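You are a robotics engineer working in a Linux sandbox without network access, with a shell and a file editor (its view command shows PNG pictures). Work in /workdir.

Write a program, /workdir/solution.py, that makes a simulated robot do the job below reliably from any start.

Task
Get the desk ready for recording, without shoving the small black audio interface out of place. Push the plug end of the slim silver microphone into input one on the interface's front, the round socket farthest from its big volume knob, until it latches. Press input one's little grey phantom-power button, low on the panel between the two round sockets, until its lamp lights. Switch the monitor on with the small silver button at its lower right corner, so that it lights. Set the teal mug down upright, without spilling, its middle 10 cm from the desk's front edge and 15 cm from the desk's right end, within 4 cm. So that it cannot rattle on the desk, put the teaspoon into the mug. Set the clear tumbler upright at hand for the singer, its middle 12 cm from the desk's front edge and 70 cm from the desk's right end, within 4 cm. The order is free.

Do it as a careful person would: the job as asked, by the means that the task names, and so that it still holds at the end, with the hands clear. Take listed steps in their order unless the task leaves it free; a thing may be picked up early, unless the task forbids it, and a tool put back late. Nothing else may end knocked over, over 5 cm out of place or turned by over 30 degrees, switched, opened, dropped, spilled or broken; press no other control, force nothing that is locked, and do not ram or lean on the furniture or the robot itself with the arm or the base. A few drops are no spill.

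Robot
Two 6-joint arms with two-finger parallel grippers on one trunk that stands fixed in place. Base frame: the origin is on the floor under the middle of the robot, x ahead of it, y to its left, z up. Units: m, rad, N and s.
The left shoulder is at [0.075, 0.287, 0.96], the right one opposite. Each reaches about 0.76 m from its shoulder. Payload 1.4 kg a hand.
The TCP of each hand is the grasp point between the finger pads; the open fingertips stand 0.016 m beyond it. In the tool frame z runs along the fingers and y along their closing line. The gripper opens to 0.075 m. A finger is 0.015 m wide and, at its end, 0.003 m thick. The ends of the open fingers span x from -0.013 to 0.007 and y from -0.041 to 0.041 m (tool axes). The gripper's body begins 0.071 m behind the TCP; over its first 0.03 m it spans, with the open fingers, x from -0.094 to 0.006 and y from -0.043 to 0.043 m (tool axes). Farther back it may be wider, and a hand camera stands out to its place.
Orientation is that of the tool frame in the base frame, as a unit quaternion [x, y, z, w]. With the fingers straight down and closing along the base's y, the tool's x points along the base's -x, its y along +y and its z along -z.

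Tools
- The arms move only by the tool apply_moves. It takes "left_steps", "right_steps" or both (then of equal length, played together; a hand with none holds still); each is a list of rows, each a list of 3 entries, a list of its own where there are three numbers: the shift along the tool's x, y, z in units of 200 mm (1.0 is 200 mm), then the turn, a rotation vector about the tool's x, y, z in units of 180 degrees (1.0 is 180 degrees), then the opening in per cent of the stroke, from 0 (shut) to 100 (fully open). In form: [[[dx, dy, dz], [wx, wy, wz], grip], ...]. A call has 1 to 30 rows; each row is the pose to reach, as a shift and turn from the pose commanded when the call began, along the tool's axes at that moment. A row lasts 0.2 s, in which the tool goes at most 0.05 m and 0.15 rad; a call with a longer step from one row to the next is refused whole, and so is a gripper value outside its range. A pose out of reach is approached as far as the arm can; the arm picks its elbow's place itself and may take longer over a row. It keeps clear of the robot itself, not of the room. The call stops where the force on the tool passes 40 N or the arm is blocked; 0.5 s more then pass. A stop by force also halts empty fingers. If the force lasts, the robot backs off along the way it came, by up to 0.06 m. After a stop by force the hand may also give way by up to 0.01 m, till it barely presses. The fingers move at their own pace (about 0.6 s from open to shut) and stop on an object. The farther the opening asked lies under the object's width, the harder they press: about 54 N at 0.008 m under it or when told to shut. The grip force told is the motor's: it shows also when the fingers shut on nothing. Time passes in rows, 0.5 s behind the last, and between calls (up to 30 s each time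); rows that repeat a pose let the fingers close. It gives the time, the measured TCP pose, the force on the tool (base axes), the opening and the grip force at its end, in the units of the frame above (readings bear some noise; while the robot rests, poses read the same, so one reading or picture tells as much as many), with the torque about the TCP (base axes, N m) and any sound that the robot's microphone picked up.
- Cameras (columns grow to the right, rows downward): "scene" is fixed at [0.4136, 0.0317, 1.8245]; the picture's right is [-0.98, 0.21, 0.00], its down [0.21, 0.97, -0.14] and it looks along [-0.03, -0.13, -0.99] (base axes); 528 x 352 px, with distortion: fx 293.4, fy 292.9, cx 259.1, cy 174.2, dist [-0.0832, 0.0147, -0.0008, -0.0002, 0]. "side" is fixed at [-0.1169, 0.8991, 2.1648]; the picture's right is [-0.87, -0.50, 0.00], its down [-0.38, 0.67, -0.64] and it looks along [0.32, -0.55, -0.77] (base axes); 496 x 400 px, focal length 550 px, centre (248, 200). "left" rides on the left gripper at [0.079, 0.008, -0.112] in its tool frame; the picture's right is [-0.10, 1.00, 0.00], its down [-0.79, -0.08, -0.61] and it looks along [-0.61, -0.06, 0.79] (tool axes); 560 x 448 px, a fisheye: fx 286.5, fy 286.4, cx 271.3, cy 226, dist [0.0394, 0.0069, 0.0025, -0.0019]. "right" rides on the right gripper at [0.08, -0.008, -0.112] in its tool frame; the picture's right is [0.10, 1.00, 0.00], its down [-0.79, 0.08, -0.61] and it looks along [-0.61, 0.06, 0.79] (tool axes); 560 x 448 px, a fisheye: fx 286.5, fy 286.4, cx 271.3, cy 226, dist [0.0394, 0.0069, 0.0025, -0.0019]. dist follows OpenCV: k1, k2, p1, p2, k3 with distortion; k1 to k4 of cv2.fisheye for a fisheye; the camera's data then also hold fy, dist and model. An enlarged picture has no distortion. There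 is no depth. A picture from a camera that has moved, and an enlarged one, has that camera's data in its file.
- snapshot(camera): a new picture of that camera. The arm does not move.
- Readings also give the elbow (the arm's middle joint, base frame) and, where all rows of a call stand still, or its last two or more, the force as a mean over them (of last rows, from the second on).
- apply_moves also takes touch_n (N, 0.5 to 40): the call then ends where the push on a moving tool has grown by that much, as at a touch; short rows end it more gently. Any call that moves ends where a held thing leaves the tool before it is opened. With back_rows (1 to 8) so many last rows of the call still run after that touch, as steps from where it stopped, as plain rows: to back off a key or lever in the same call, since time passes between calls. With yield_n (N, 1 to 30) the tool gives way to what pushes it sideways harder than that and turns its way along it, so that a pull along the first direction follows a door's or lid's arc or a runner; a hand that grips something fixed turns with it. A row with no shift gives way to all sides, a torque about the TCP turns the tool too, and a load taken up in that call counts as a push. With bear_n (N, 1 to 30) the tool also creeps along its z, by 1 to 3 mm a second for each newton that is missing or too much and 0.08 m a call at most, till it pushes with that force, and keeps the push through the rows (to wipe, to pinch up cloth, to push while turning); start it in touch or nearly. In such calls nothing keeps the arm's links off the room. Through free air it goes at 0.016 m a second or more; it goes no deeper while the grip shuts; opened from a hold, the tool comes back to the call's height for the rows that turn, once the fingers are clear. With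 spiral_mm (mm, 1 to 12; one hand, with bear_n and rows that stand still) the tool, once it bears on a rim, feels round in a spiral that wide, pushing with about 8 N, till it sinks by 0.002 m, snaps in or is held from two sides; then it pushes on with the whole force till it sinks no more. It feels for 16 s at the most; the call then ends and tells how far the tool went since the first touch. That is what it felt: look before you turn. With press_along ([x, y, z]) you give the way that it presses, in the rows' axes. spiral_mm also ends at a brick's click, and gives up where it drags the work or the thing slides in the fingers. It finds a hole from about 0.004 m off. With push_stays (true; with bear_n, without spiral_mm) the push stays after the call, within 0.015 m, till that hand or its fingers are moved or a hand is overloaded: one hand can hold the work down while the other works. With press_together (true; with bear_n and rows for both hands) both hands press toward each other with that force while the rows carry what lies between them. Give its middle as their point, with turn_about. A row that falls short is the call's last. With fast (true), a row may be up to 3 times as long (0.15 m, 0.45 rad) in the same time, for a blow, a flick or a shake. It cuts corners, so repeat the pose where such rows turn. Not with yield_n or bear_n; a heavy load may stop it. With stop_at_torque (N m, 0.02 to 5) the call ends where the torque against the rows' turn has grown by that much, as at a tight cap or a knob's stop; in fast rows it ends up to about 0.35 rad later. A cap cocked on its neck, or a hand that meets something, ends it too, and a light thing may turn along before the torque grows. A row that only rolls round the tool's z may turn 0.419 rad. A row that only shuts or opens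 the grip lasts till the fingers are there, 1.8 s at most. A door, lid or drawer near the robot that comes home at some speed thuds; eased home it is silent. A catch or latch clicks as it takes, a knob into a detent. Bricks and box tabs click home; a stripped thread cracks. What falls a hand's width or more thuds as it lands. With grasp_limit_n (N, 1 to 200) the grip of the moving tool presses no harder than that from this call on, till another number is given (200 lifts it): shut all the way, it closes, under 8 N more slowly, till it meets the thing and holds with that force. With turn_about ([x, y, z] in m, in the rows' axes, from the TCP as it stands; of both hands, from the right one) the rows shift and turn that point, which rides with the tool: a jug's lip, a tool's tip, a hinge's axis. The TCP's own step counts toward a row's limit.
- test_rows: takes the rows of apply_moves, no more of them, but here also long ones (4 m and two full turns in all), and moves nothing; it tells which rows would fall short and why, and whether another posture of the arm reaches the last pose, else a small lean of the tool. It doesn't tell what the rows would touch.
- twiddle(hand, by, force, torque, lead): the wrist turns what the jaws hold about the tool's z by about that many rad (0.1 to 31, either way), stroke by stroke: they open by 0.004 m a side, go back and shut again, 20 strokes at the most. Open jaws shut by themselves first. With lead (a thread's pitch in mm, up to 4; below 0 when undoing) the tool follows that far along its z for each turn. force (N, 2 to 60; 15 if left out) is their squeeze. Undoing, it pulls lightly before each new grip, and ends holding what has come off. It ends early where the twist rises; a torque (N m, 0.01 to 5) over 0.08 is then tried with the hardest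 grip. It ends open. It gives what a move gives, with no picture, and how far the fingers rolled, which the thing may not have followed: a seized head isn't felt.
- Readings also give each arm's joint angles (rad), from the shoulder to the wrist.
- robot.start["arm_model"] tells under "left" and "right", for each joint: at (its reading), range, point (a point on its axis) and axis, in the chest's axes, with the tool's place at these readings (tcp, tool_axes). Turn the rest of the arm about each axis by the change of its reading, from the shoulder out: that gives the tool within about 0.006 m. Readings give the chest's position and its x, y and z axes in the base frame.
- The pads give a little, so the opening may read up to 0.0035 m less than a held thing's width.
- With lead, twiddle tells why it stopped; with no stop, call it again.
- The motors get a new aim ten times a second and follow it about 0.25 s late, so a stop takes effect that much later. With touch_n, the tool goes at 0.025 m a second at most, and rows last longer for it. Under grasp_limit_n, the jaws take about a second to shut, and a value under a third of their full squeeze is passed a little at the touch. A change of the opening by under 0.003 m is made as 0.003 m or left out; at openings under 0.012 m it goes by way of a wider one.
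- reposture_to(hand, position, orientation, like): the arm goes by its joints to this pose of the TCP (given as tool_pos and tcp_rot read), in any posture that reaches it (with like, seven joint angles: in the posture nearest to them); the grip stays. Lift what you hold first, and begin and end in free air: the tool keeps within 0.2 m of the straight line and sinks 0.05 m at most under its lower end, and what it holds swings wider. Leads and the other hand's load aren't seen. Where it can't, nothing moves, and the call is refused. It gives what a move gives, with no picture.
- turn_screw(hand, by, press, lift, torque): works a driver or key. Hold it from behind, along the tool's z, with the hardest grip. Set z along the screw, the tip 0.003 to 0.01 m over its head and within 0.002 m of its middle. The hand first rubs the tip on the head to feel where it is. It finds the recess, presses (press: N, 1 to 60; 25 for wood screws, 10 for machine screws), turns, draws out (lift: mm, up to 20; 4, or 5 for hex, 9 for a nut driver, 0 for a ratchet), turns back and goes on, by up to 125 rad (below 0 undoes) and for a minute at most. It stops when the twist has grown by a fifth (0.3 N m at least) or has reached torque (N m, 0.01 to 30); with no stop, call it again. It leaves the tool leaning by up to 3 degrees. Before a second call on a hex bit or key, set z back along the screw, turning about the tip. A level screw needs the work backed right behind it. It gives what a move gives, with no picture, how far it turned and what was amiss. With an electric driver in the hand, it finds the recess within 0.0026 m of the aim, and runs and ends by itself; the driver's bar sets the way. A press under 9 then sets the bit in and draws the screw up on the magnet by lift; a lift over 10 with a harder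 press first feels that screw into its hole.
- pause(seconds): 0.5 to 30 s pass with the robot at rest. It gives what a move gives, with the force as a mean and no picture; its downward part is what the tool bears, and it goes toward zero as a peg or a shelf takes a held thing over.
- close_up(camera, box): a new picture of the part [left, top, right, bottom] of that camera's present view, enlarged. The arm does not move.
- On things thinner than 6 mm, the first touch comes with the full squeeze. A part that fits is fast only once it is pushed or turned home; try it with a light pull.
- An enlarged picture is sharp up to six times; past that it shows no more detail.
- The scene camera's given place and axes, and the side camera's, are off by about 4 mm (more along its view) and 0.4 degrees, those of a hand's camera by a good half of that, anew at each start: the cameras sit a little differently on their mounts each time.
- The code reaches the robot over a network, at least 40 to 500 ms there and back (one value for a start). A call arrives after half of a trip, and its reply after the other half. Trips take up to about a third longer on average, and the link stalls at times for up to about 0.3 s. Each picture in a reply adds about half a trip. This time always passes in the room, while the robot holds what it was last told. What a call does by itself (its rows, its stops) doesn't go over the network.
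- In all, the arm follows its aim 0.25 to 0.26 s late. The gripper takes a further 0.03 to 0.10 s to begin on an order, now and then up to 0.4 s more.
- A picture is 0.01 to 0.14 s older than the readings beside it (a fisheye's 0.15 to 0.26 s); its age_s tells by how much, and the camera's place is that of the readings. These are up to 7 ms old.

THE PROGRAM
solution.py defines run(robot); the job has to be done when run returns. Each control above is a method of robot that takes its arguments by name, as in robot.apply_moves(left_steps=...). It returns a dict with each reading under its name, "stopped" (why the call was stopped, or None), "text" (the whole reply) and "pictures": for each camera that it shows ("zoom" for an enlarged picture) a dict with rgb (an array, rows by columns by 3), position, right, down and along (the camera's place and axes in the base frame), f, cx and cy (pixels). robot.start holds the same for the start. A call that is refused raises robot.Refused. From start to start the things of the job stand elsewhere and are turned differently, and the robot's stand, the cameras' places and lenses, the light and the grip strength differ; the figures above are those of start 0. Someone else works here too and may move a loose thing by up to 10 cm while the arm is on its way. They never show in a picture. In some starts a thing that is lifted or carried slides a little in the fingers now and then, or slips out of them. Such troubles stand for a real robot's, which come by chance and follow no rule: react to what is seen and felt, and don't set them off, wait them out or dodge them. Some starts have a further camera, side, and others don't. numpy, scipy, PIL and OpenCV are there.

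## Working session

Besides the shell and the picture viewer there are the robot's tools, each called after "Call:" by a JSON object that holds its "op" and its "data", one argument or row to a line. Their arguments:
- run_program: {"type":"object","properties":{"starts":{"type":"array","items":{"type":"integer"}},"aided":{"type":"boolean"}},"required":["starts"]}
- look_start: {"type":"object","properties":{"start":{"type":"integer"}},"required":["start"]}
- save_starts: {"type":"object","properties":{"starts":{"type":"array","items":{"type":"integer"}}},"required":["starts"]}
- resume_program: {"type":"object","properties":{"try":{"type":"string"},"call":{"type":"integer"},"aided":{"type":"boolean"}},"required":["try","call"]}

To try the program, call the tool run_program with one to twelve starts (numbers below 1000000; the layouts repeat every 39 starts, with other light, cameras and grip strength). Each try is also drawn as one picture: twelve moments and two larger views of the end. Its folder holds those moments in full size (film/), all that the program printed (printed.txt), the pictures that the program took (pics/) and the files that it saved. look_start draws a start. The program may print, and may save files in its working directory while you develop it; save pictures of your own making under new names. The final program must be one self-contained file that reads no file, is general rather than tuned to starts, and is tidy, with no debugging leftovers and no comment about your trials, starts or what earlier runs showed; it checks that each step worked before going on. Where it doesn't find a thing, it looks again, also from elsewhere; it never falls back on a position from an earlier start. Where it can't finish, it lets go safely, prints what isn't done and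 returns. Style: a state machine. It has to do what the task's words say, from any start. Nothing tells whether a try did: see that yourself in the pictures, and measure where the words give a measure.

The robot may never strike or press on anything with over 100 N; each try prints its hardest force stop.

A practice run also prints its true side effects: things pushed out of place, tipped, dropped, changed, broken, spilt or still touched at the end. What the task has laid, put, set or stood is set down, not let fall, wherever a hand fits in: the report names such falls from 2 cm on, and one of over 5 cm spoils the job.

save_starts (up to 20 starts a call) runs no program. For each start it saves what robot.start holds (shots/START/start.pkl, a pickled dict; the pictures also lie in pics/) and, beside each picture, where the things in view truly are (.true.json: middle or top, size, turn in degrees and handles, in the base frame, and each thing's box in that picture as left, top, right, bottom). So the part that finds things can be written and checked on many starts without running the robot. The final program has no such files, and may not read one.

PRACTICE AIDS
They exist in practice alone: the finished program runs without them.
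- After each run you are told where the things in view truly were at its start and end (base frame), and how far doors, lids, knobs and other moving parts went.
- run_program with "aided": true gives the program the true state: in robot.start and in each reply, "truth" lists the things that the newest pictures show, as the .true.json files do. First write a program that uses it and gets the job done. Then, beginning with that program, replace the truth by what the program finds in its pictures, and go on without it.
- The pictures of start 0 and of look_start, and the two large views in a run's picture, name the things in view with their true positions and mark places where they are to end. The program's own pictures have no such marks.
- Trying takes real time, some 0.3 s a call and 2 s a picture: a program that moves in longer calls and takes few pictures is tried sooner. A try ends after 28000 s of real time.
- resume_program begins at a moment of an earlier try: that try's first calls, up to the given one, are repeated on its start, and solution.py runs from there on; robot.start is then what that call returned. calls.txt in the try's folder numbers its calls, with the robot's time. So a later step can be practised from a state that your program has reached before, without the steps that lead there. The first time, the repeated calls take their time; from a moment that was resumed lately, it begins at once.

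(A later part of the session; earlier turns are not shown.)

```bash
cd /workdir; cat src/80_job.py src/90_run.py; cat dev/logger.py dev/main.py; cat tools/mk.sh
```

```text
# ---------------------------------------------------------------- the job

MOST_TRIES = 8                                    # at any one part of the job
MOST_SETBACKS = 30


class Job:
    """The state machine. Each state is a method that gives the next state; a Setback leads to recover."""

    def __init__(self, robot):
        self.rig, self.desk = Rig(robot), Desk()
        self.tries = Counter()
        self.missing = []
        self.phantom_on = self.monitor_on = False

    def run(self):
        state, setbacks = self.prepare, 0
        while state is not None:
            note("==", state.__name__)
            try:
                state = state()
            except Setback as setback:
                print(f"{state.__name__}: {setback}")
                note("SETBACK", setback)
                setbacks += 1
                state = self.recover if setbacks < MOST_SETBACKS else self.finish

    def parts(self):
        """The parts of the job that are not done: the state that does each, and what is wanting."""
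        desk = self.desk
        return [(state, wanting) for state, done, wanting in (
            (self.put_spoon_in_mug, desk.spoon_in_mug(), "the teaspoon is not in the mug"),
            (self.set_mug, desk.at_goal(MUG), "the mug is not in its place"),
            (self.switch_phantom_on, self.phantom_on, "phantom power is not switched on"),
            (self.plug_in, desk.plugged(), "the microphone is not plugged in"),
            (self.set_tumbler, desk.at_goal(TUMBLER), "the tumbler is not in its place"),
            (self.switch_monitor_on, self.monitor_on, "the monitor is not switched on")) if not done]

    def clear_away(self):
        """Take both hands off the desk. Where one is in the other's way, it gets a second turn."""
        for arm in (self.rig.left, self.rig.right):
            with suppress(Setback):
                if arm.pressing:
                    arm.relax()
                    arm.glide(arm.aim.shifted(0.04 * EZ), speed=0.06)
                arm.park()
        for arm in self.rig.arms.values():
            arm.park()

    def make_room(self, possible, why):
        found = plan_making_room(self.rig, self.desk, possible)
        if found is None:
            raise Setback(why)
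        self.clear_away()
        move_vessel(self.rig, self.desk, *found)

    def microphone_ready(self):
        return ready_to_plug(self.desk, self.rig.left, self.desk.place(MIC))

    # The states that look and decide.

    def prepare(self):
        for arm in self.rig.arms.values():
            arm.settle_at(arm.pose)
        for arm in self.rig.arms.values():
            arm.park()
            calibrate(self.rig, arm)
        return self.look

    def look(self):
        """With the hands out of the way, find the interface and everything that is still loose."""
        desk = self.desk
        self.clear_away()
        things = [INTERFACE, MUG, TUMBLER] + [SPOON] * (not desk.spoon_in_mug()) + [MIC] * (not desk.plugged())
        self.missing = survey(desk, things, fixed_views(self.rig))
        if desk.spoon_in_mug() and (MUG in self.missing or flat_distance(desk.place(SPOON).p, desk.place(MUG).p) > 0.04):
            self.missing.append(SPOON)
        return self.search if self.missing else self.choose

    def look_past_hand(self):
        """Find the microphone anew while the right hand stays on the interface's lid."""
        self.rig.left.park()
        return self.look if survey(self.desk, [MIC, TUMBLER], fixed_views(self.rig)) else self.choose

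    def search(self):
        """Look with the hands' cameras for what the fixed ones do not show."""
        rig, desk = self.rig, self.desk
        if SPOON in self.missing and MUG in desk.places and look_into_mug(rig, desk):
            self.missing.remove(SPOON)
        if self.missing and self.tries[self.search] < MOST_TRIES:
            self.tries[self.search] += 1
            self.clear_away()
            self.missing = survey(desk, self.missing, hand_views(rig))
        self.clear_away()
        if desk.corner is None:
            raise Setback("the desk's edges are not in sight")
        return self.choose

    def choose(self):
        for state, _ in self.parts():
            if self.tries[state] < MOST_TRIES:
                if self.rig.right.pressing and state not in (self.switch_phantom_on, self.plug_in):
                    return self.look
                self.tries[state] += 1
                return state
        return self.finish

    def recover(self):
        for arm in self.rig.arms.values():
            if arm.holds:
                let_go(arm)
        self.tries[self.recover] += self.rig.right.pressing
        steadied = self.rig.right.pressing and not self.desk.plugged() and self.tries[self.recover] % 4
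        return self.look_past_hand if steadied else self.look

    # The states that do the parts of the job.

    def put_spoon_in_mug(self):
        rig, desk = self.rig, self.desk
        plan = plan_dipping(rig, desk)
        if plan:
            dip_spoon(rig, desk, plan)
            return self.check_spoon
        plan = not dipping_grip(desk, rig.right, desk.place(SPOON)) and plan_turning(rig, desk)
        if plan:
            turn_spoon(rig, desk, plan)
        else:
            self.make_room(lambda then: plan_dipping(rig, then) or plan_turning(rig, then),
                           "the hands cannot get at the teaspoon")
        return self.look

    def check_spoon(self):
        if not look_into_mug(self.rig, self.desk):
            raise Setback("the teaspoon is not seen in the mug")
        return self.look

    def set_vessel(self, vessel):
        rig, desk = self.rig, self.desk
        plan = plan_move(rig, desk, vessel, desk.goal(vessel))
        if plan:
            move_vessel(rig, desk, vessel, plan)
        else:
            self.make_room(lambda then: plan_move(rig, then, vessel, desk.goal(vessel)),
                           f"there is no way to take {vessel.name} to its place")

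    def set_mug(self):
        self.set_vessel(MUG)
        return self.check_spoon if self.desk.spoon_in_mug() else self.look

    def set_tumbler(self):
        self.set_vessel(TUMBLER)
        return self.look

    def fetch_microphone(self):
        """Bring the microphone to where the left hand can take it straight to the socket."""
        rig, desk = self.rig, self.desk
        plan = plan_shifting(rig, desk)
        if plan is None:
            self.make_room(lambda then: ready_to_plug(then, rig.left, then.place(MIC)) or plan_shifting(rig, then),
                           "the hands cannot get at the microphone")
            return self.look
        if plan[0] is rig.right:
            self.clear_away()
        shift_microphone(rig, desk, plan)
        return self.look_past_hand if rig.right.pressing else self.look

    def switch_phantom_on(self):
        """The button is pressed first, while the microphone is not yet in the hand's way."""
        rig, desk = self.rig, self.desk
        if self.tries[self.switch_phantom_on] < 4 and not desk.plugged() and not self.microphone_ready():
            return self.fetch_microphone
        plan = plan_phantom(desk, rig.left)
        if plan is None:
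            self.make_room(lambda then: plan_phantom(then, rig.left), "the hand cannot get at the phantom-power button")
            return self.look
        if not rig.right.pressing:
            steady_interface(rig, desk)
        rig.heard = ""
        try:
            press_phantom(rig, desk, plan)
        finally:
            self.phantom_on = "click" in rig.heard
        return self.choose

    def plug_in(self):
        if not self.microphone_ready():
            return self.fetch_microphone
        if not self.rig.right.pressing:
            steady_interface(self.rig, self.desk)
        plug_microphone(self.rig, self.desk)
        return self.look

    def switch_monitor_on(self):
        self.monitor_on = switch_monitor_on(self.rig, self.desk)
        return self.look

    def finish(self):
        for arm in self.rig.arms.values():
            with suppress(Setback):
                if arm.holds:
                    let_go(arm)
        with suppress(Setback):
            self.clear_away()
        wanting = [text for _, text in self.parts()]
        print("Not done: " + "; ".join(wanting) + "." if wanting else "The desk is ready for recording.")
        return None


def run(robot):
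    Job(robot).run()


import pickle,inspect,traceback,time as _time
_L=None; _NOTES=[]
class _Logged:
    def __init__(s,robot): s._r=robot; s.start=robot.start; s.Refused=robot.Refused; s.log=[('start',{},robot.start)]; s.T={}; s.T.update(truth(robot.start)); s.t=0
    def __getattr__(s,name):
        f=getattr(s._r,name)
        def g(**k):
            try: r=f(**k)
            except s.Refused as e: note('REFUSED',name,str(e)[:200]); s.log.append((name,k,{'refused':str(e)})); raise
            st=[fr.function for fr in inspect.stack(0)[1:9]]
            q=dict(r); q['by']=st; s.T.update(truth(r)); s.t=r.get('time',s.t)
            if name not in('close_up','snapshot'): q.pop('pictures',None)
            s.log.append((name,k,q))
            if r.get('heard') or r.get('stopped'): note('  !',r.get('heard',''),r.get('stopped') or '',st[2:6])
            return r
        return g
def truth(r): return {t['name']:t for t in r.get('truth',[])}
np.set_printoptions(precision=3, suppress=True, linewidth=200)
D=np.radians
def true_pose(T,th):
    if th is MUG:
        t=T['mug']; h=heading(D(t['yaw'])); return Pose(np.r_[(np.array(t['centre'])-0.019*h)[:2],0.823],turn(EZ*D(t['yaw'])))
    if th is TUMBLER: return Pose(np.r_[T['tumbler']['centre'][:2],0.82],np.eye(3))
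    if th is SPOON: return Pose(T['teaspoon']['centre'],turn(EZ*D(T['teaspoon']['yaw'])))
    if th is MIC: return Pose(T['condenser microphone']['centre'],np.eye(3))
    t=T['audio interface']; return Pose(t['centre'],turn(EZ*D(t['yaw']+90)))
_N={'mug':'mug','tum':'tumbler','spoon':'teaspoon','mic':'condenser microphone','box':'audio interface'}
def tr(n):
    t=_L.T.get(_N.get(n,n)) if _L else None
    return t and f"<{n} {t.get('centre')} y{t.get('yaw')} t{t.get('tilt')}>"
def _fmt(a):
    if isinstance(a,Picture): return ''
    if isinstance(a,Thing): return a.name[4:]
    if isinstance(a,Pose): return f"{a.p.round(3)}y{np.degrees(bearing(a.R[:,0])):.0f}"
    if isinstance(a,np.ndarray): return str(a.round(1) if np.abs(a).max()>1.5 else a.round(4)).replace('  ',' ')
    if isinstance(a,float): return f"{a:.3g}"
    return str(a)
def note(*a):
    if _L is None: return
    if isinstance(a[0],str) and a[0]=='survey' and a[3] is not None:
        try: Q=true_pose(_L.T,a[2]); a=a+('err',(a[3].p-Q.p)[:2]*1e3,round(np.degrees(wrap(bearing(a[3].R[:,0])-bearing(Q.R[:,0])))))
        except KeyError: pass
    if isinstance(a[0],str) and a[0]=='corner' and 'desk front' in _L.T: X,Y,_=_L.T['desk front']['top']; a=a+('err',(a[2].p[:2]-[X-0.13,Y-0.67])*1e3)
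    _NOTES.append(f"#{len(_L.log)-1} t{_L.t:.0f} "+' '.join(map(_fmt,a)))
def run(robot):
    global _L
    _L=_Logged(robot); t0=_time.time()
    try: main(_L)
    except Exception: _NOTES.append(traceback.format_exc()); print(_NOTES[-1][-300:])
    finally:
        note('end real',_time.time()-t0,'cpu',_time.process_time())
        pickle.dump(_L.log,open('log.pkl','wb')); open('notes.txt','w').write('\n'.join(_NOTES)+'\n')
def begin(robot,things=None):
    rig=Rig(robot); desk=Desk()
    for a in rig.arms.values(): a.settle_at(a.pose)
    for a in rig.arms.values(): a.park(); calibrate(rig,a)
    survey(desk,things or (INTERFACE,MUG,TUMBLER,SPOON,MIC),fixed_views(rig))
    if 'desk front' in robot.T: X,Y,_=robot.T['desk front']['top']; note('corner err',(desk.corner.p[:2]-[X-0.13,Y-0.67])*1e3,desk.corner)
    return rig,desk
def main(robot): Job(robot).run()
#!/bin/bash
# mk.sh dev/eN.py : builds an exploration solution.py
cd /workdir; cat src/[1-8]*.py dev/logger.py "$@" > solution.py; python3 -m py_compile solution.py
```

```bash
cd /workdir; cat src/30_faces.py src/32_fingers.py src/40_desk.py src/45_survey.py
```

```text
# ---------------------------------------------------------------- flat faces with controls
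# A face's axes: x to the right, y up, z out of it. Its marks are given in millimetres.

GRAIN = 5.0                                       # pixels a millimetre in a mark's stamp


def lattice(half_width, half_height, grain):
    """Millimetre coordinates of a patch's pixels, top row first."""
    x, y = (np.arange(-round(h * grain), round(h * grain) + 1) / grain for h in (half_width, half_height))
    return np.meshgrid(x, -y)


def flattened(picture, plane, half_width, half_height, grain, layer=None):
    """What the picture shows on a plane's x-y axes, and where it shows anything."""
    x, y = lattice(half_width, half_height, grain)
    pixels = picture.pixel(plane(np.stack([x, y, 0 * x], -1) / 1000))
    return picture.sample(pixels, layer), picture.holds(pixels)


def best_match(image, stamp):
    """Score of a stamp's best place in an image, and that place (right, up) from the middle."""
    scores = cv2.matchTemplate(image, stamp, cv2.TM_CCOEFF_NORMED)
    _, score, _, (col, row) = cv2.minMaxLoc(scores)
    if not (0 < row < scores.shape[0] - 1 and 0 < col < scores.shape[1] - 1):
        return 0.0, np.zeros(2)
    across, down = scores[row, col - 1:col + 2], scores[row - 1:row + 2, col]
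    fine = [0.5 * (s[0] - s[2]) / min(s[0] - 2 * s[1] + s[2], -1e-6) for s in (across, down)]
    return score, (np.array([col, row]) + fine - (np.array(scores.shape[::-1]) - 1) / 2) * [1, -1]


def lettering(text, width, height):
    ink = cv2.putText(np.zeros((90, 500), np.uint8), text, (10, 60), cv2.FONT_HERSHEY_SIMPLEX, 1.5, 255, 7)
    left, top, w, h = cv2.boundingRect(ink)
    x, y = lattice(width / 2 + 1, height / 2 + 1, GRAIN)
    cols, rows = left + (w - 1) * (0.5 + x / width), top + (h - 1) * (0.5 - y / height)
    soft = cv2.GaussianBlur(ink.astype(np.float32) / 255, (0, 0), 3.0)
    return cv2.remap(soft, cols.astype(np.float32), rows.astype(np.float32), cv2.INTER_LINEAR)


def drawn(half_width, half_height, shade, grain=GRAIN):
    """A stamp from a function of x and y."""
    shape = lattice(half_width, half_height, grain)[0].shape
    x, y = ((np.arange(3 * n) - (3 * n - 1) / 2) / (3 * grain) for n in shape[::-1])
    fine = cv2.GaussianBlur(shade(*np.meshgrid(x, -y)).astype(np.float32), (0, 0), 3.0)
    return cv2.resize(fine, shape[::-1], interpolation=cv2.INTER_AREA)


def block(x, y, width, height):
    return (np.abs(x) < width / 2) & (np.abs(y) < height / 2)


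class Face:
    """Finds a flat face by its marks. Subclasses give name, marks, enough (of them), middle, sketch and ink."""

    SKETCH_GRAIN = 1.5

    def roughly(self, picture, guess, reach, scales):
        """Slide, spin and scale the face's sketch over the picture; the likeliest poses, best first."""
        grain, middle = self.SKETCH_GRAIN, np.array(self.middle) / 1000
        half = np.array(self.sketch.shape[::-1]) / 2 / grain + reach
        flat, seen = flattened(picture, guess.shifted(guess.R @ middle), *half, grain)
        ink = cv2.GaussianBlur(self.ink(flat).astype(np.float32) * seen, (0, 0), 1.2)
        ink += 4 * (np.indices(ink.shape).sum(0) % 2)          # keeps blank parts from matching anything
        centre, trials = (np.array(ink.shape[::-1]) - 1) / 2, []
        for spin in range(-9, 10, 3):
            for scale in scales:
                warp = cv2.getRotationMatrix2D(tuple(centre), -spin, 1 / scale)
                score, place = best_match(cv2.warpAffine(ink, warp, ink.shape[::-1], borderMode=cv2.BORDER_REFLECT), self.sketch)
                trials.append((score, np.radians(spin), scale, *place))
        for _, spin, scale, right, up in sorted(trials, reverse=True)[:6]:
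            R = guess.R @ turn(EZ * spin)
            apparent = guess(middle) + R @ [right, up, 0] * scale / grain / 1000
            yield Pose(picture.pose.p + (apparent - picture.pose.p) / scale - R @ middle, R)

    def sightings(self, picture, pose, reach):
        """The marks that the picture shows near where they should be, with their pixels."""
        grey = np.sqrt(picture.rgb.min(2).astype(np.float32))
        found = {}
        for name, (place, stamp) in self.marks.items():
            plane = Pose(pose(np.array(place) / 1000), pose.R)
            half = (np.array(stamp.shape[::-1]) - 1) / 2 / GRAIN + reach
            patch, seen = flattened(picture, plane, *half, GRAIN, grey)
            score, offset = best_match(patch, stamp)
            if score > 0.62 and seen.mean() > 0.9 and patch.std() > 0.4:
                found[name] = picture.pixel(plane(np.r_[offset / GRAIN / 1000, 0]))
        return found

    def exactly(self, picture, pose, axes, play):
        """Refine a pose that is good to a few millimetres; None if the marks do not bear it out."""
        for reach in (4.0, 2.0, 1.2):
            found = self.sightings(picture, pose, reach)
            if len(found) < self.enough:
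                return None
            places = np.array([self.marks[name][0] for name in found]) / 1000
            pixels = np.array(list(found.values()))
            per_mm = picture.focal[0] / np.linalg.norm(pose.p - picture.pose.p) / 1000

            def misses(change):
                moved = pose.nudged(change)
                off = (picture.pixel(moved(places)) - pixels) / max(0.1 * per_mm, 0.3)
                return np.r_[(off / (1 + off ** 2) ** 0.25).ravel(), turn_of(moved.R @ axes.T) / play]

            change = least_squares(misses, np.zeros(6), x_scale=[1e-3] * 3 + [0.02] * 3).x
            good = np.linalg.norm(misses(change)[:-3].reshape(-1, 2), axis=1) < 2
            pose = pose.nudged(change)
        return pose if good.sum() >= self.enough and np.ptp(places[good, 0]) > 0.03 else None

    def find(self, picture, guess, reach=25, spread=0.15, play=0.05):
        """The face's pose; the guess may be off by reach (mm), spread (of its distance) and play (rad)."""
        scales = np.exp(np.linspace(-spread, spread, 2 * int(np.ceil(spread / 0.07)) + 1))
        for rough in self.roughly(picture, guess, reach, scales):
            pose = self.exactly(picture, rough, guess.R, play)
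            if pose is not None:
                return pose
        raise Setback(f"{self.name} is not in sight")


class Panel(Face):
    """The interface's front. The origin is the middle of socket one."""

    name = "the interface's panel"
    middle, extent, enough = (40, 0, 0), 0.055, 4
    button = np.array([0.0210, -0.0093, 0.0024])
    rim = np.array([0.0, 0.0, 0.0011])

    def __init__(self):
        self.marks = {"maker": ((83.78, -13.73, 0), lettering("Ampelvo", 18.0, 4.0)),
                      "mix": ((82.83, -4.28, 0), lettering("MIX", 6.6, 2.6))}
        for number, a in ((1, 0.0), (2, 43.0)):
            self.marks.update({
                f"mic {number}": ((a - 7.44, -16.32, 0), lettering("MIC", 7.1, 2.7)),
                f"line {number}": ((a + 4.86, -16.35, 0), lettering(f"LINE {number}", 11.2, 2.7)),
                f"volts {number}": ((a + 19.72, -16.39, 0), lettering("48V", 6.7, 2.7)),
                f"gain {number}": ((a + 19.83, 17.03, 0), lettering("GAIN", 8.0, 2.6)),
                f"button {number}": ((a + 21.04, -9.33, 2.4), drawn(5.5, 4, lambda x, y: block(x, y, 8, 5))),
                f"tab {number}": ((a + 0.08, 16.28, 5.7), drawn(6, 5, lambda x, y: block(x, y, 8.6, 7))),
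                f"socket {number}": ((a, 3.0, 1.1), drawn(10, 7, lambda x, y: np.hypot(x, y + 3) > 8.8))})
        self.sketch = drawn(60, 21, self.print_at, self.SKETCH_GRAIN)

    def print_at(self, x, y):
        flat = [(place, np.array(stamp.shape[::-1]) / GRAIN - 2.5) for place, stamp in self.marks.values()
                if place[2] == 0 or place[2] == 1000 * self.button[2]]
        return sum(block(x + self.middle[0] - place[0], y - place[1], *size) for place, size in flat)

    @staticmethod
    def ink(flat):
        return cv2.morphologyEx(flat.min(2), cv2.MORPH_TOPHAT, np.ones((11, 11), np.uint8))


class Bezel(Face):
    """The right end of the monitor's pale lower rim. The origin is the foot of its button."""

    name = "the monitor's button"
    middle, extent, enough = (5, 0, 0), 0.042, 3
    button = np.array([0.0, 0.0, 0.0028])
    lamp = np.array([-0.0233, -0.0008, 0.0])

    def __init__(self):
        self.marks = {"button": ((0, 0, 1.7), drawn(7.5, 5, lambda x, y: ~block(x, y, 10.4, 6.8))),
                      "lamp": ((-23.3, -0.8, 0), drawn(3.5, 3.5, lambda x, y: np.hypot(x, y) > 1.5)),
                      "upper corner": ((41.76, 5.9, 0), drawn(2, 2, lambda x, y: (x < 0) & (y < 0))),
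                      "lower corner": ((41.76, -6.1, 0), drawn(2, 2, lambda x, y: (x < 0) & (y > 0)))}
        self.sketch = drawn(44, 12, self.shade_at, self.SKETCH_GRAIN)

    def shade_at(self, x, y):
        x = x + self.middle[0]
        return ((x < 42) & (np.abs(y) < 6)) - 0.8 * block(x, y, 11, 7) - 0.8 * (np.hypot(x + 23, y + 1) < 1.5)

    @staticmethod
    def ink(flat):
        return flat.min(2)

    def find(self, picture, guess, *doubts):
        """Its few marks give the place well but the turn poorly, so it keeps the turn of the guess."""
        return Pose(super().find(picture, guess, *doubts).p, guess.R)

    def lit(self, picture, pose):
        """Whether the lamp, a dark dot when off, is nearly as bright as the pale rim around it."""
        green = flattened(picture, pose.shifted(pose.R @ self.lamp), 3.5, 2.5, GRAIN)[0][..., 1]
        darkest, rim = cv2.blur(green, (5, 5)).min(), np.percentile(green, 70)
        note("lamp", darkest, rim)
        return bool(darkest > 0.7 * rim)


PANEL, BEZEL = Panel(), Bezel()


# ---------------------------------------------------------------- fingers

FINGER = np.array([[x, y, z] for z, xs, ys in ((16, (-5, 4.5), (0.4, 3.3)), (-9, (-28, 5.2), (0.4, 7.6)))
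                   for x in xs for y in ys]) / 1000          # the end of one finger, from its inner face


def facing(picture, point, across):
    """A plane through a point that faces the camera."""
    z = unit(picture.pose.p - point)
    x = unit(across - z * (z @ across))
    return Pose(point, np.c_[x, np.cross(z, x), z])


def camera_offset(picture, tool, width):
    """How far the hand's camera sits from its stated place (tool axes), by where the fingertips show."""
    grain, places, rays = 4.0, [], []
    rgb = picture.rgb.astype(np.float32)
    layers = [np.sqrt(rgb.sum(2)), (rgb[..., 0] - rgb[..., 2]) / (rgb.sum(2) + 30)]
    for side in (-1, 1):
        corners = tool((FINGER + [0, width / 2, 0]) * [1, side, 1])
        plane = facing(picture, tool([0.005, side * (width / 2 + 0.0014), 0.013]), tool.R[:, 1])
        shadow = plane.inverse()(picture.on_plane(picture.pixel(corners), plane.p, plane.R[:, 2]))
        hull = cv2.convexHull((shadow[:, :2] * 1000).astype(np.float32), clockwise=False)[:, 0]
        edges = list(zip(hull, np.roll(hull, -1, 0) - hull))
        stamp = drawn(7, 5, lambda x, y: ~np.all([d[0] * (y - a[1]) > d[1] * (x - a[0]) for a, d in edges], 0), grain)
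        score, offset = max((best_match(flattened(picture, plane, 15, 13, grain, layer)[0], stamp)
                             for layer in layers), key=lambda match: match[0])
        if score < 0.88:
            return None
        places.append(plane.p)
        rays.append(picture.ray(picture.pixel(plane(np.r_[offset / grain / 1000, 0]))))
    across = [np.eye(3) - np.outer(ray, ray) for ray in rays]
    camera = np.linalg.solve(sum(across), sum(m @ p for m, p in zip(across, places)))
    offset = (camera - picture.pose.p) @ tool.R
    return offset if np.linalg.norm(offset) < 0.012 else None


# ---------------------------------------------------------------- the desk

GOALS = {MUG: (0.10, 0.15), TUMBLER: (0.12, 0.70)}        # from the front edge and the right end
NEAR_ENOUGH = 0.02
WITHIN_REACH = level_pose(0.44, 0.0, 0.0), (0.26, 0.52)   # an area: its middle and half sizes


class Desk:
    """Where the desk's corner and the things on it were last seen."""

    def __init__(self, corner=None, places=()):
        self.corner, self.places = corner, dict(places)

    def imagined(self, thing, pose):
        """The desk as it would be with a thing at another pose."""
        return Desk(self.corner, {**self.places, thing: pose})

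    def place(self, thing):
        if thing not in self.places:
            raise Setback(f"{thing.name} is not in sight")
        return self.places[thing]

    def front_part(self):
        """The area where loose things can be."""
        if self.corner is None:
            return WITHIN_REACH
        return self.corner @ Pose([0.19, 0.48, 0], np.eye(3)), (0.20, 0.48)

    def panel(self):
        return self.place(INTERFACE) @ INTERFACE.SOCKET

    def goal(self, vessel):
        return self.corner([*GOALS[vessel], vessel.level])

    def at_goal(self, vessel):
        return (self.corner is not None and vessel in self.places
                and flat_distance(self.places[vessel](vessel.middle), self.goal(vessel)) < NEAR_ENOUGH)

    def plugged(self):
        return MIC in self.places and self.places[MIC].p[2] > DESK_HEIGHT + MIC.level + 0.005

    def spoon_in_mug(self):
        return SPOON in self.places and self.places[SPOON].p[2] > DESK_HEIGHT + 0.04

    def margin(self, points):
        """How far the outermost of these points lies inside the desk's edges."""
        return float(self.corner.inverse()(np.atleast_2d(points))[:, :2].min())

    def clearance(self, points, without=(), radii=0.0):
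        """The least distance from these points to the things on the desk."""
        least = 1.0
        for thing, pose in self.places.items():
            if thing not in without:
                offsets = np.atleast_2d(points)[:, None] - pose(thing.posts[:, :3])
                beside = np.hypot(offsets[..., 0], offsets[..., 1]) - thing.posts[:, 3] - np.reshape(radii, (-1, 1))
                over = offsets[..., 2]
                outside = np.hypot(np.maximum(beside, 0), np.maximum(over, 0))
                least = min(least, np.min(outside + np.minimum(np.maximum(beside, over), 0)))
        return float(least)

    def room(self, thing, pose, without=()):
        """The least distance from a thing at a pose to the others."""
        feet = pose(thing.posts[:, :3] * [1, 1, 0] - thing.level * EZ)
        return self.clearance(feet, (thing, *without), thing.posts[:, 3])

    def hand_room(self, pose, opening, without=()):
        """The least distance from a hand to the things, and from its housing to the desk."""
        return min(self.clearance(pose(hand_shape(opening)), without), pose(HOUSING)[:, 2].min() - DESK_HEIGHT - 0.005)


# ---------------------------------------------------------------- looking at the desk

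def upright(pose, thing):
    """The pose of a thing that rests on the desk, without its tilt and height errors."""
    return level_pose(*pose.p[:2], thing.level, bearing(pose.R[:, 0]))


def look_at(rig, camera, thing, pose, reach=0.035):
    """A resting thing's pose, from an enlarged picture of the place where it should be."""
    picture = rig.close_up(camera, pose(thing.posts[:, :3]), reach + thing.posts[:, 3].max())
    return thing.find(picture, pose, reach, slack=int(camera in rig.arms))


def calibrate(rig, arm):
    """Find where the hand's camera sits, by the open fingertips; against another background if need be."""
    for swing in (0.0, 0.25, -0.25, 0.5):
        arm.opening = STROKE
        arm.glide(arm.rest_pose.nudged(np.r_[0, 0, 0, 0, 0, -arm.sign * swing]), rest=3)
        picture = rig.close_up(arm.side, arm.pose([[0.005, -0.04, 0.013], [0.005, 0.04, 0.013]]), 0.016)
        offset = camera_offset(picture, arm.pose, arm.width)
        note("cal", arm.side, swing, offset)
        if offset is not None:
            arm.mount = arm.mount.shifted(offset)
            break
    arm.glide(arm.rest_pose)


class Overview:
    """What one camera sees of the desk. Its wide pictures are taken only when they are needed."""

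    def __init__(self, rig, camera):
        self.rig, self.camera, self.taken = rig, camera, []

    @property
    def pictures(self):
        if not self.taken:
            middle, (depth, width) = WITHIN_REACH
            for y in (-0.65 * width, 0.0, 0.65 * width):
                with suppress(Setback):
                    box = [[dx, y + dy, z] for dx in (-depth, depth) for dy in (-0.23, 0.23) for z in (0, 0.09)]
                    self.taken.append(self.rig.close_up(self.camera, middle(box)))
        return self.taken

    def candidates(self, thing, area, last_seen):
        if last_seen is not None:
            yield last_seen
        tried, slack = [], int(self.camera in self.rig.arms)
        trials = [trial for picture in self.pictures for trial in thing.roughly(picture, area, slack)]
        for _, pose in sorted(trials, key=lambda trial: -trial[0]):
            if all(flat_distance(pose.p, place) > 0.02 for place in tried):
                tried.append(pose.p)
                yield pose

    def seek(self, thing, area, last_seen):
        for pose in self.candidates(thing, area, last_seen):
            with suppress(Setback):
                return upright(look_at(self.rig, self.camera, thing, pose), thing)
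        return None


class HandOverview(Overview):
    """What a raised hand sees. From so far its camera errs by centimetres, so it goes near what it finds."""

    def __init__(self, rig, arm):
        super().__init__(rig, arm.side)
        self.arm, self.lookout = arm, Pose([0.30, arm.sign * 0.2, DESK_HEIGHT + 0.30], tool_turn(0, 30 * DEGREE))

    def seek(self, thing, area, last_seen):
        self.arm.opening = STROKE
        self.arm.travel(self.lookout)
        pose = super().seek(thing, area, last_seen)
        if pose is not None and thing is not INTERFACE:
            with suppress(Setback):
                look_down_on(self.arm, [*pose.p[:2], DESK_HEIGHT + 0.16])
                pose = upright(look_at(self.rig, self.camera, thing, pose, 0.06), thing)
        return pose


def look_down_on(arm, point, swing=0.0):
    """Take the open hand to a point, turned so that its camera shows what lies under it."""
    poses = (Pose(point, tool_turn(arm.outward(point) + swing, pitch * DEGREE)) for pitch in (15, 0, 30))
    lookout = next((pose for pose in poses if arm.reaches(pose)), None)
    if lookout is None:
        raise Setback(f"the {arm.side} hand cannot get over {np.round(point, 2)}")
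    arm.opening = STROKE
    arm.travel(lookout)


def fixed_views(rig):
    return [Overview(rig, camera) for camera in ("scene", "side") if camera in rig.robot.start["pictures"]]


def hand_views(rig):
    for arm in (rig.right, rig.left):
        yield HandOverview(rig, arm)
        arm.park()


def survey(desk, things, views):
    """Find these things anew, and once the desk's corner. Gives what no view shows, which is forgotten."""
    missing = {thing: desk.places.pop(thing, None) for thing in things}
    for view in views:
        for thing, last_seen in list(missing.items()):
            pose = view.seek(thing, desk.front_part(), last_seen)
            note("survey", view.camera, thing, pose)
            if pose is not None:
                desk.places[thing] = pose
                del missing[thing]
            if thing is INTERFACE and desk.corner is None and pose is not None:
                try:
                    desk.corner = desk_corner(view.pictures, pose([-0.15, 0, 0]))
                    note("corner", view.camera, desk.corner)
                except Setback:
                    missing[INTERFACE] = pose
        if not missing:
            break
    return list(missing)
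```

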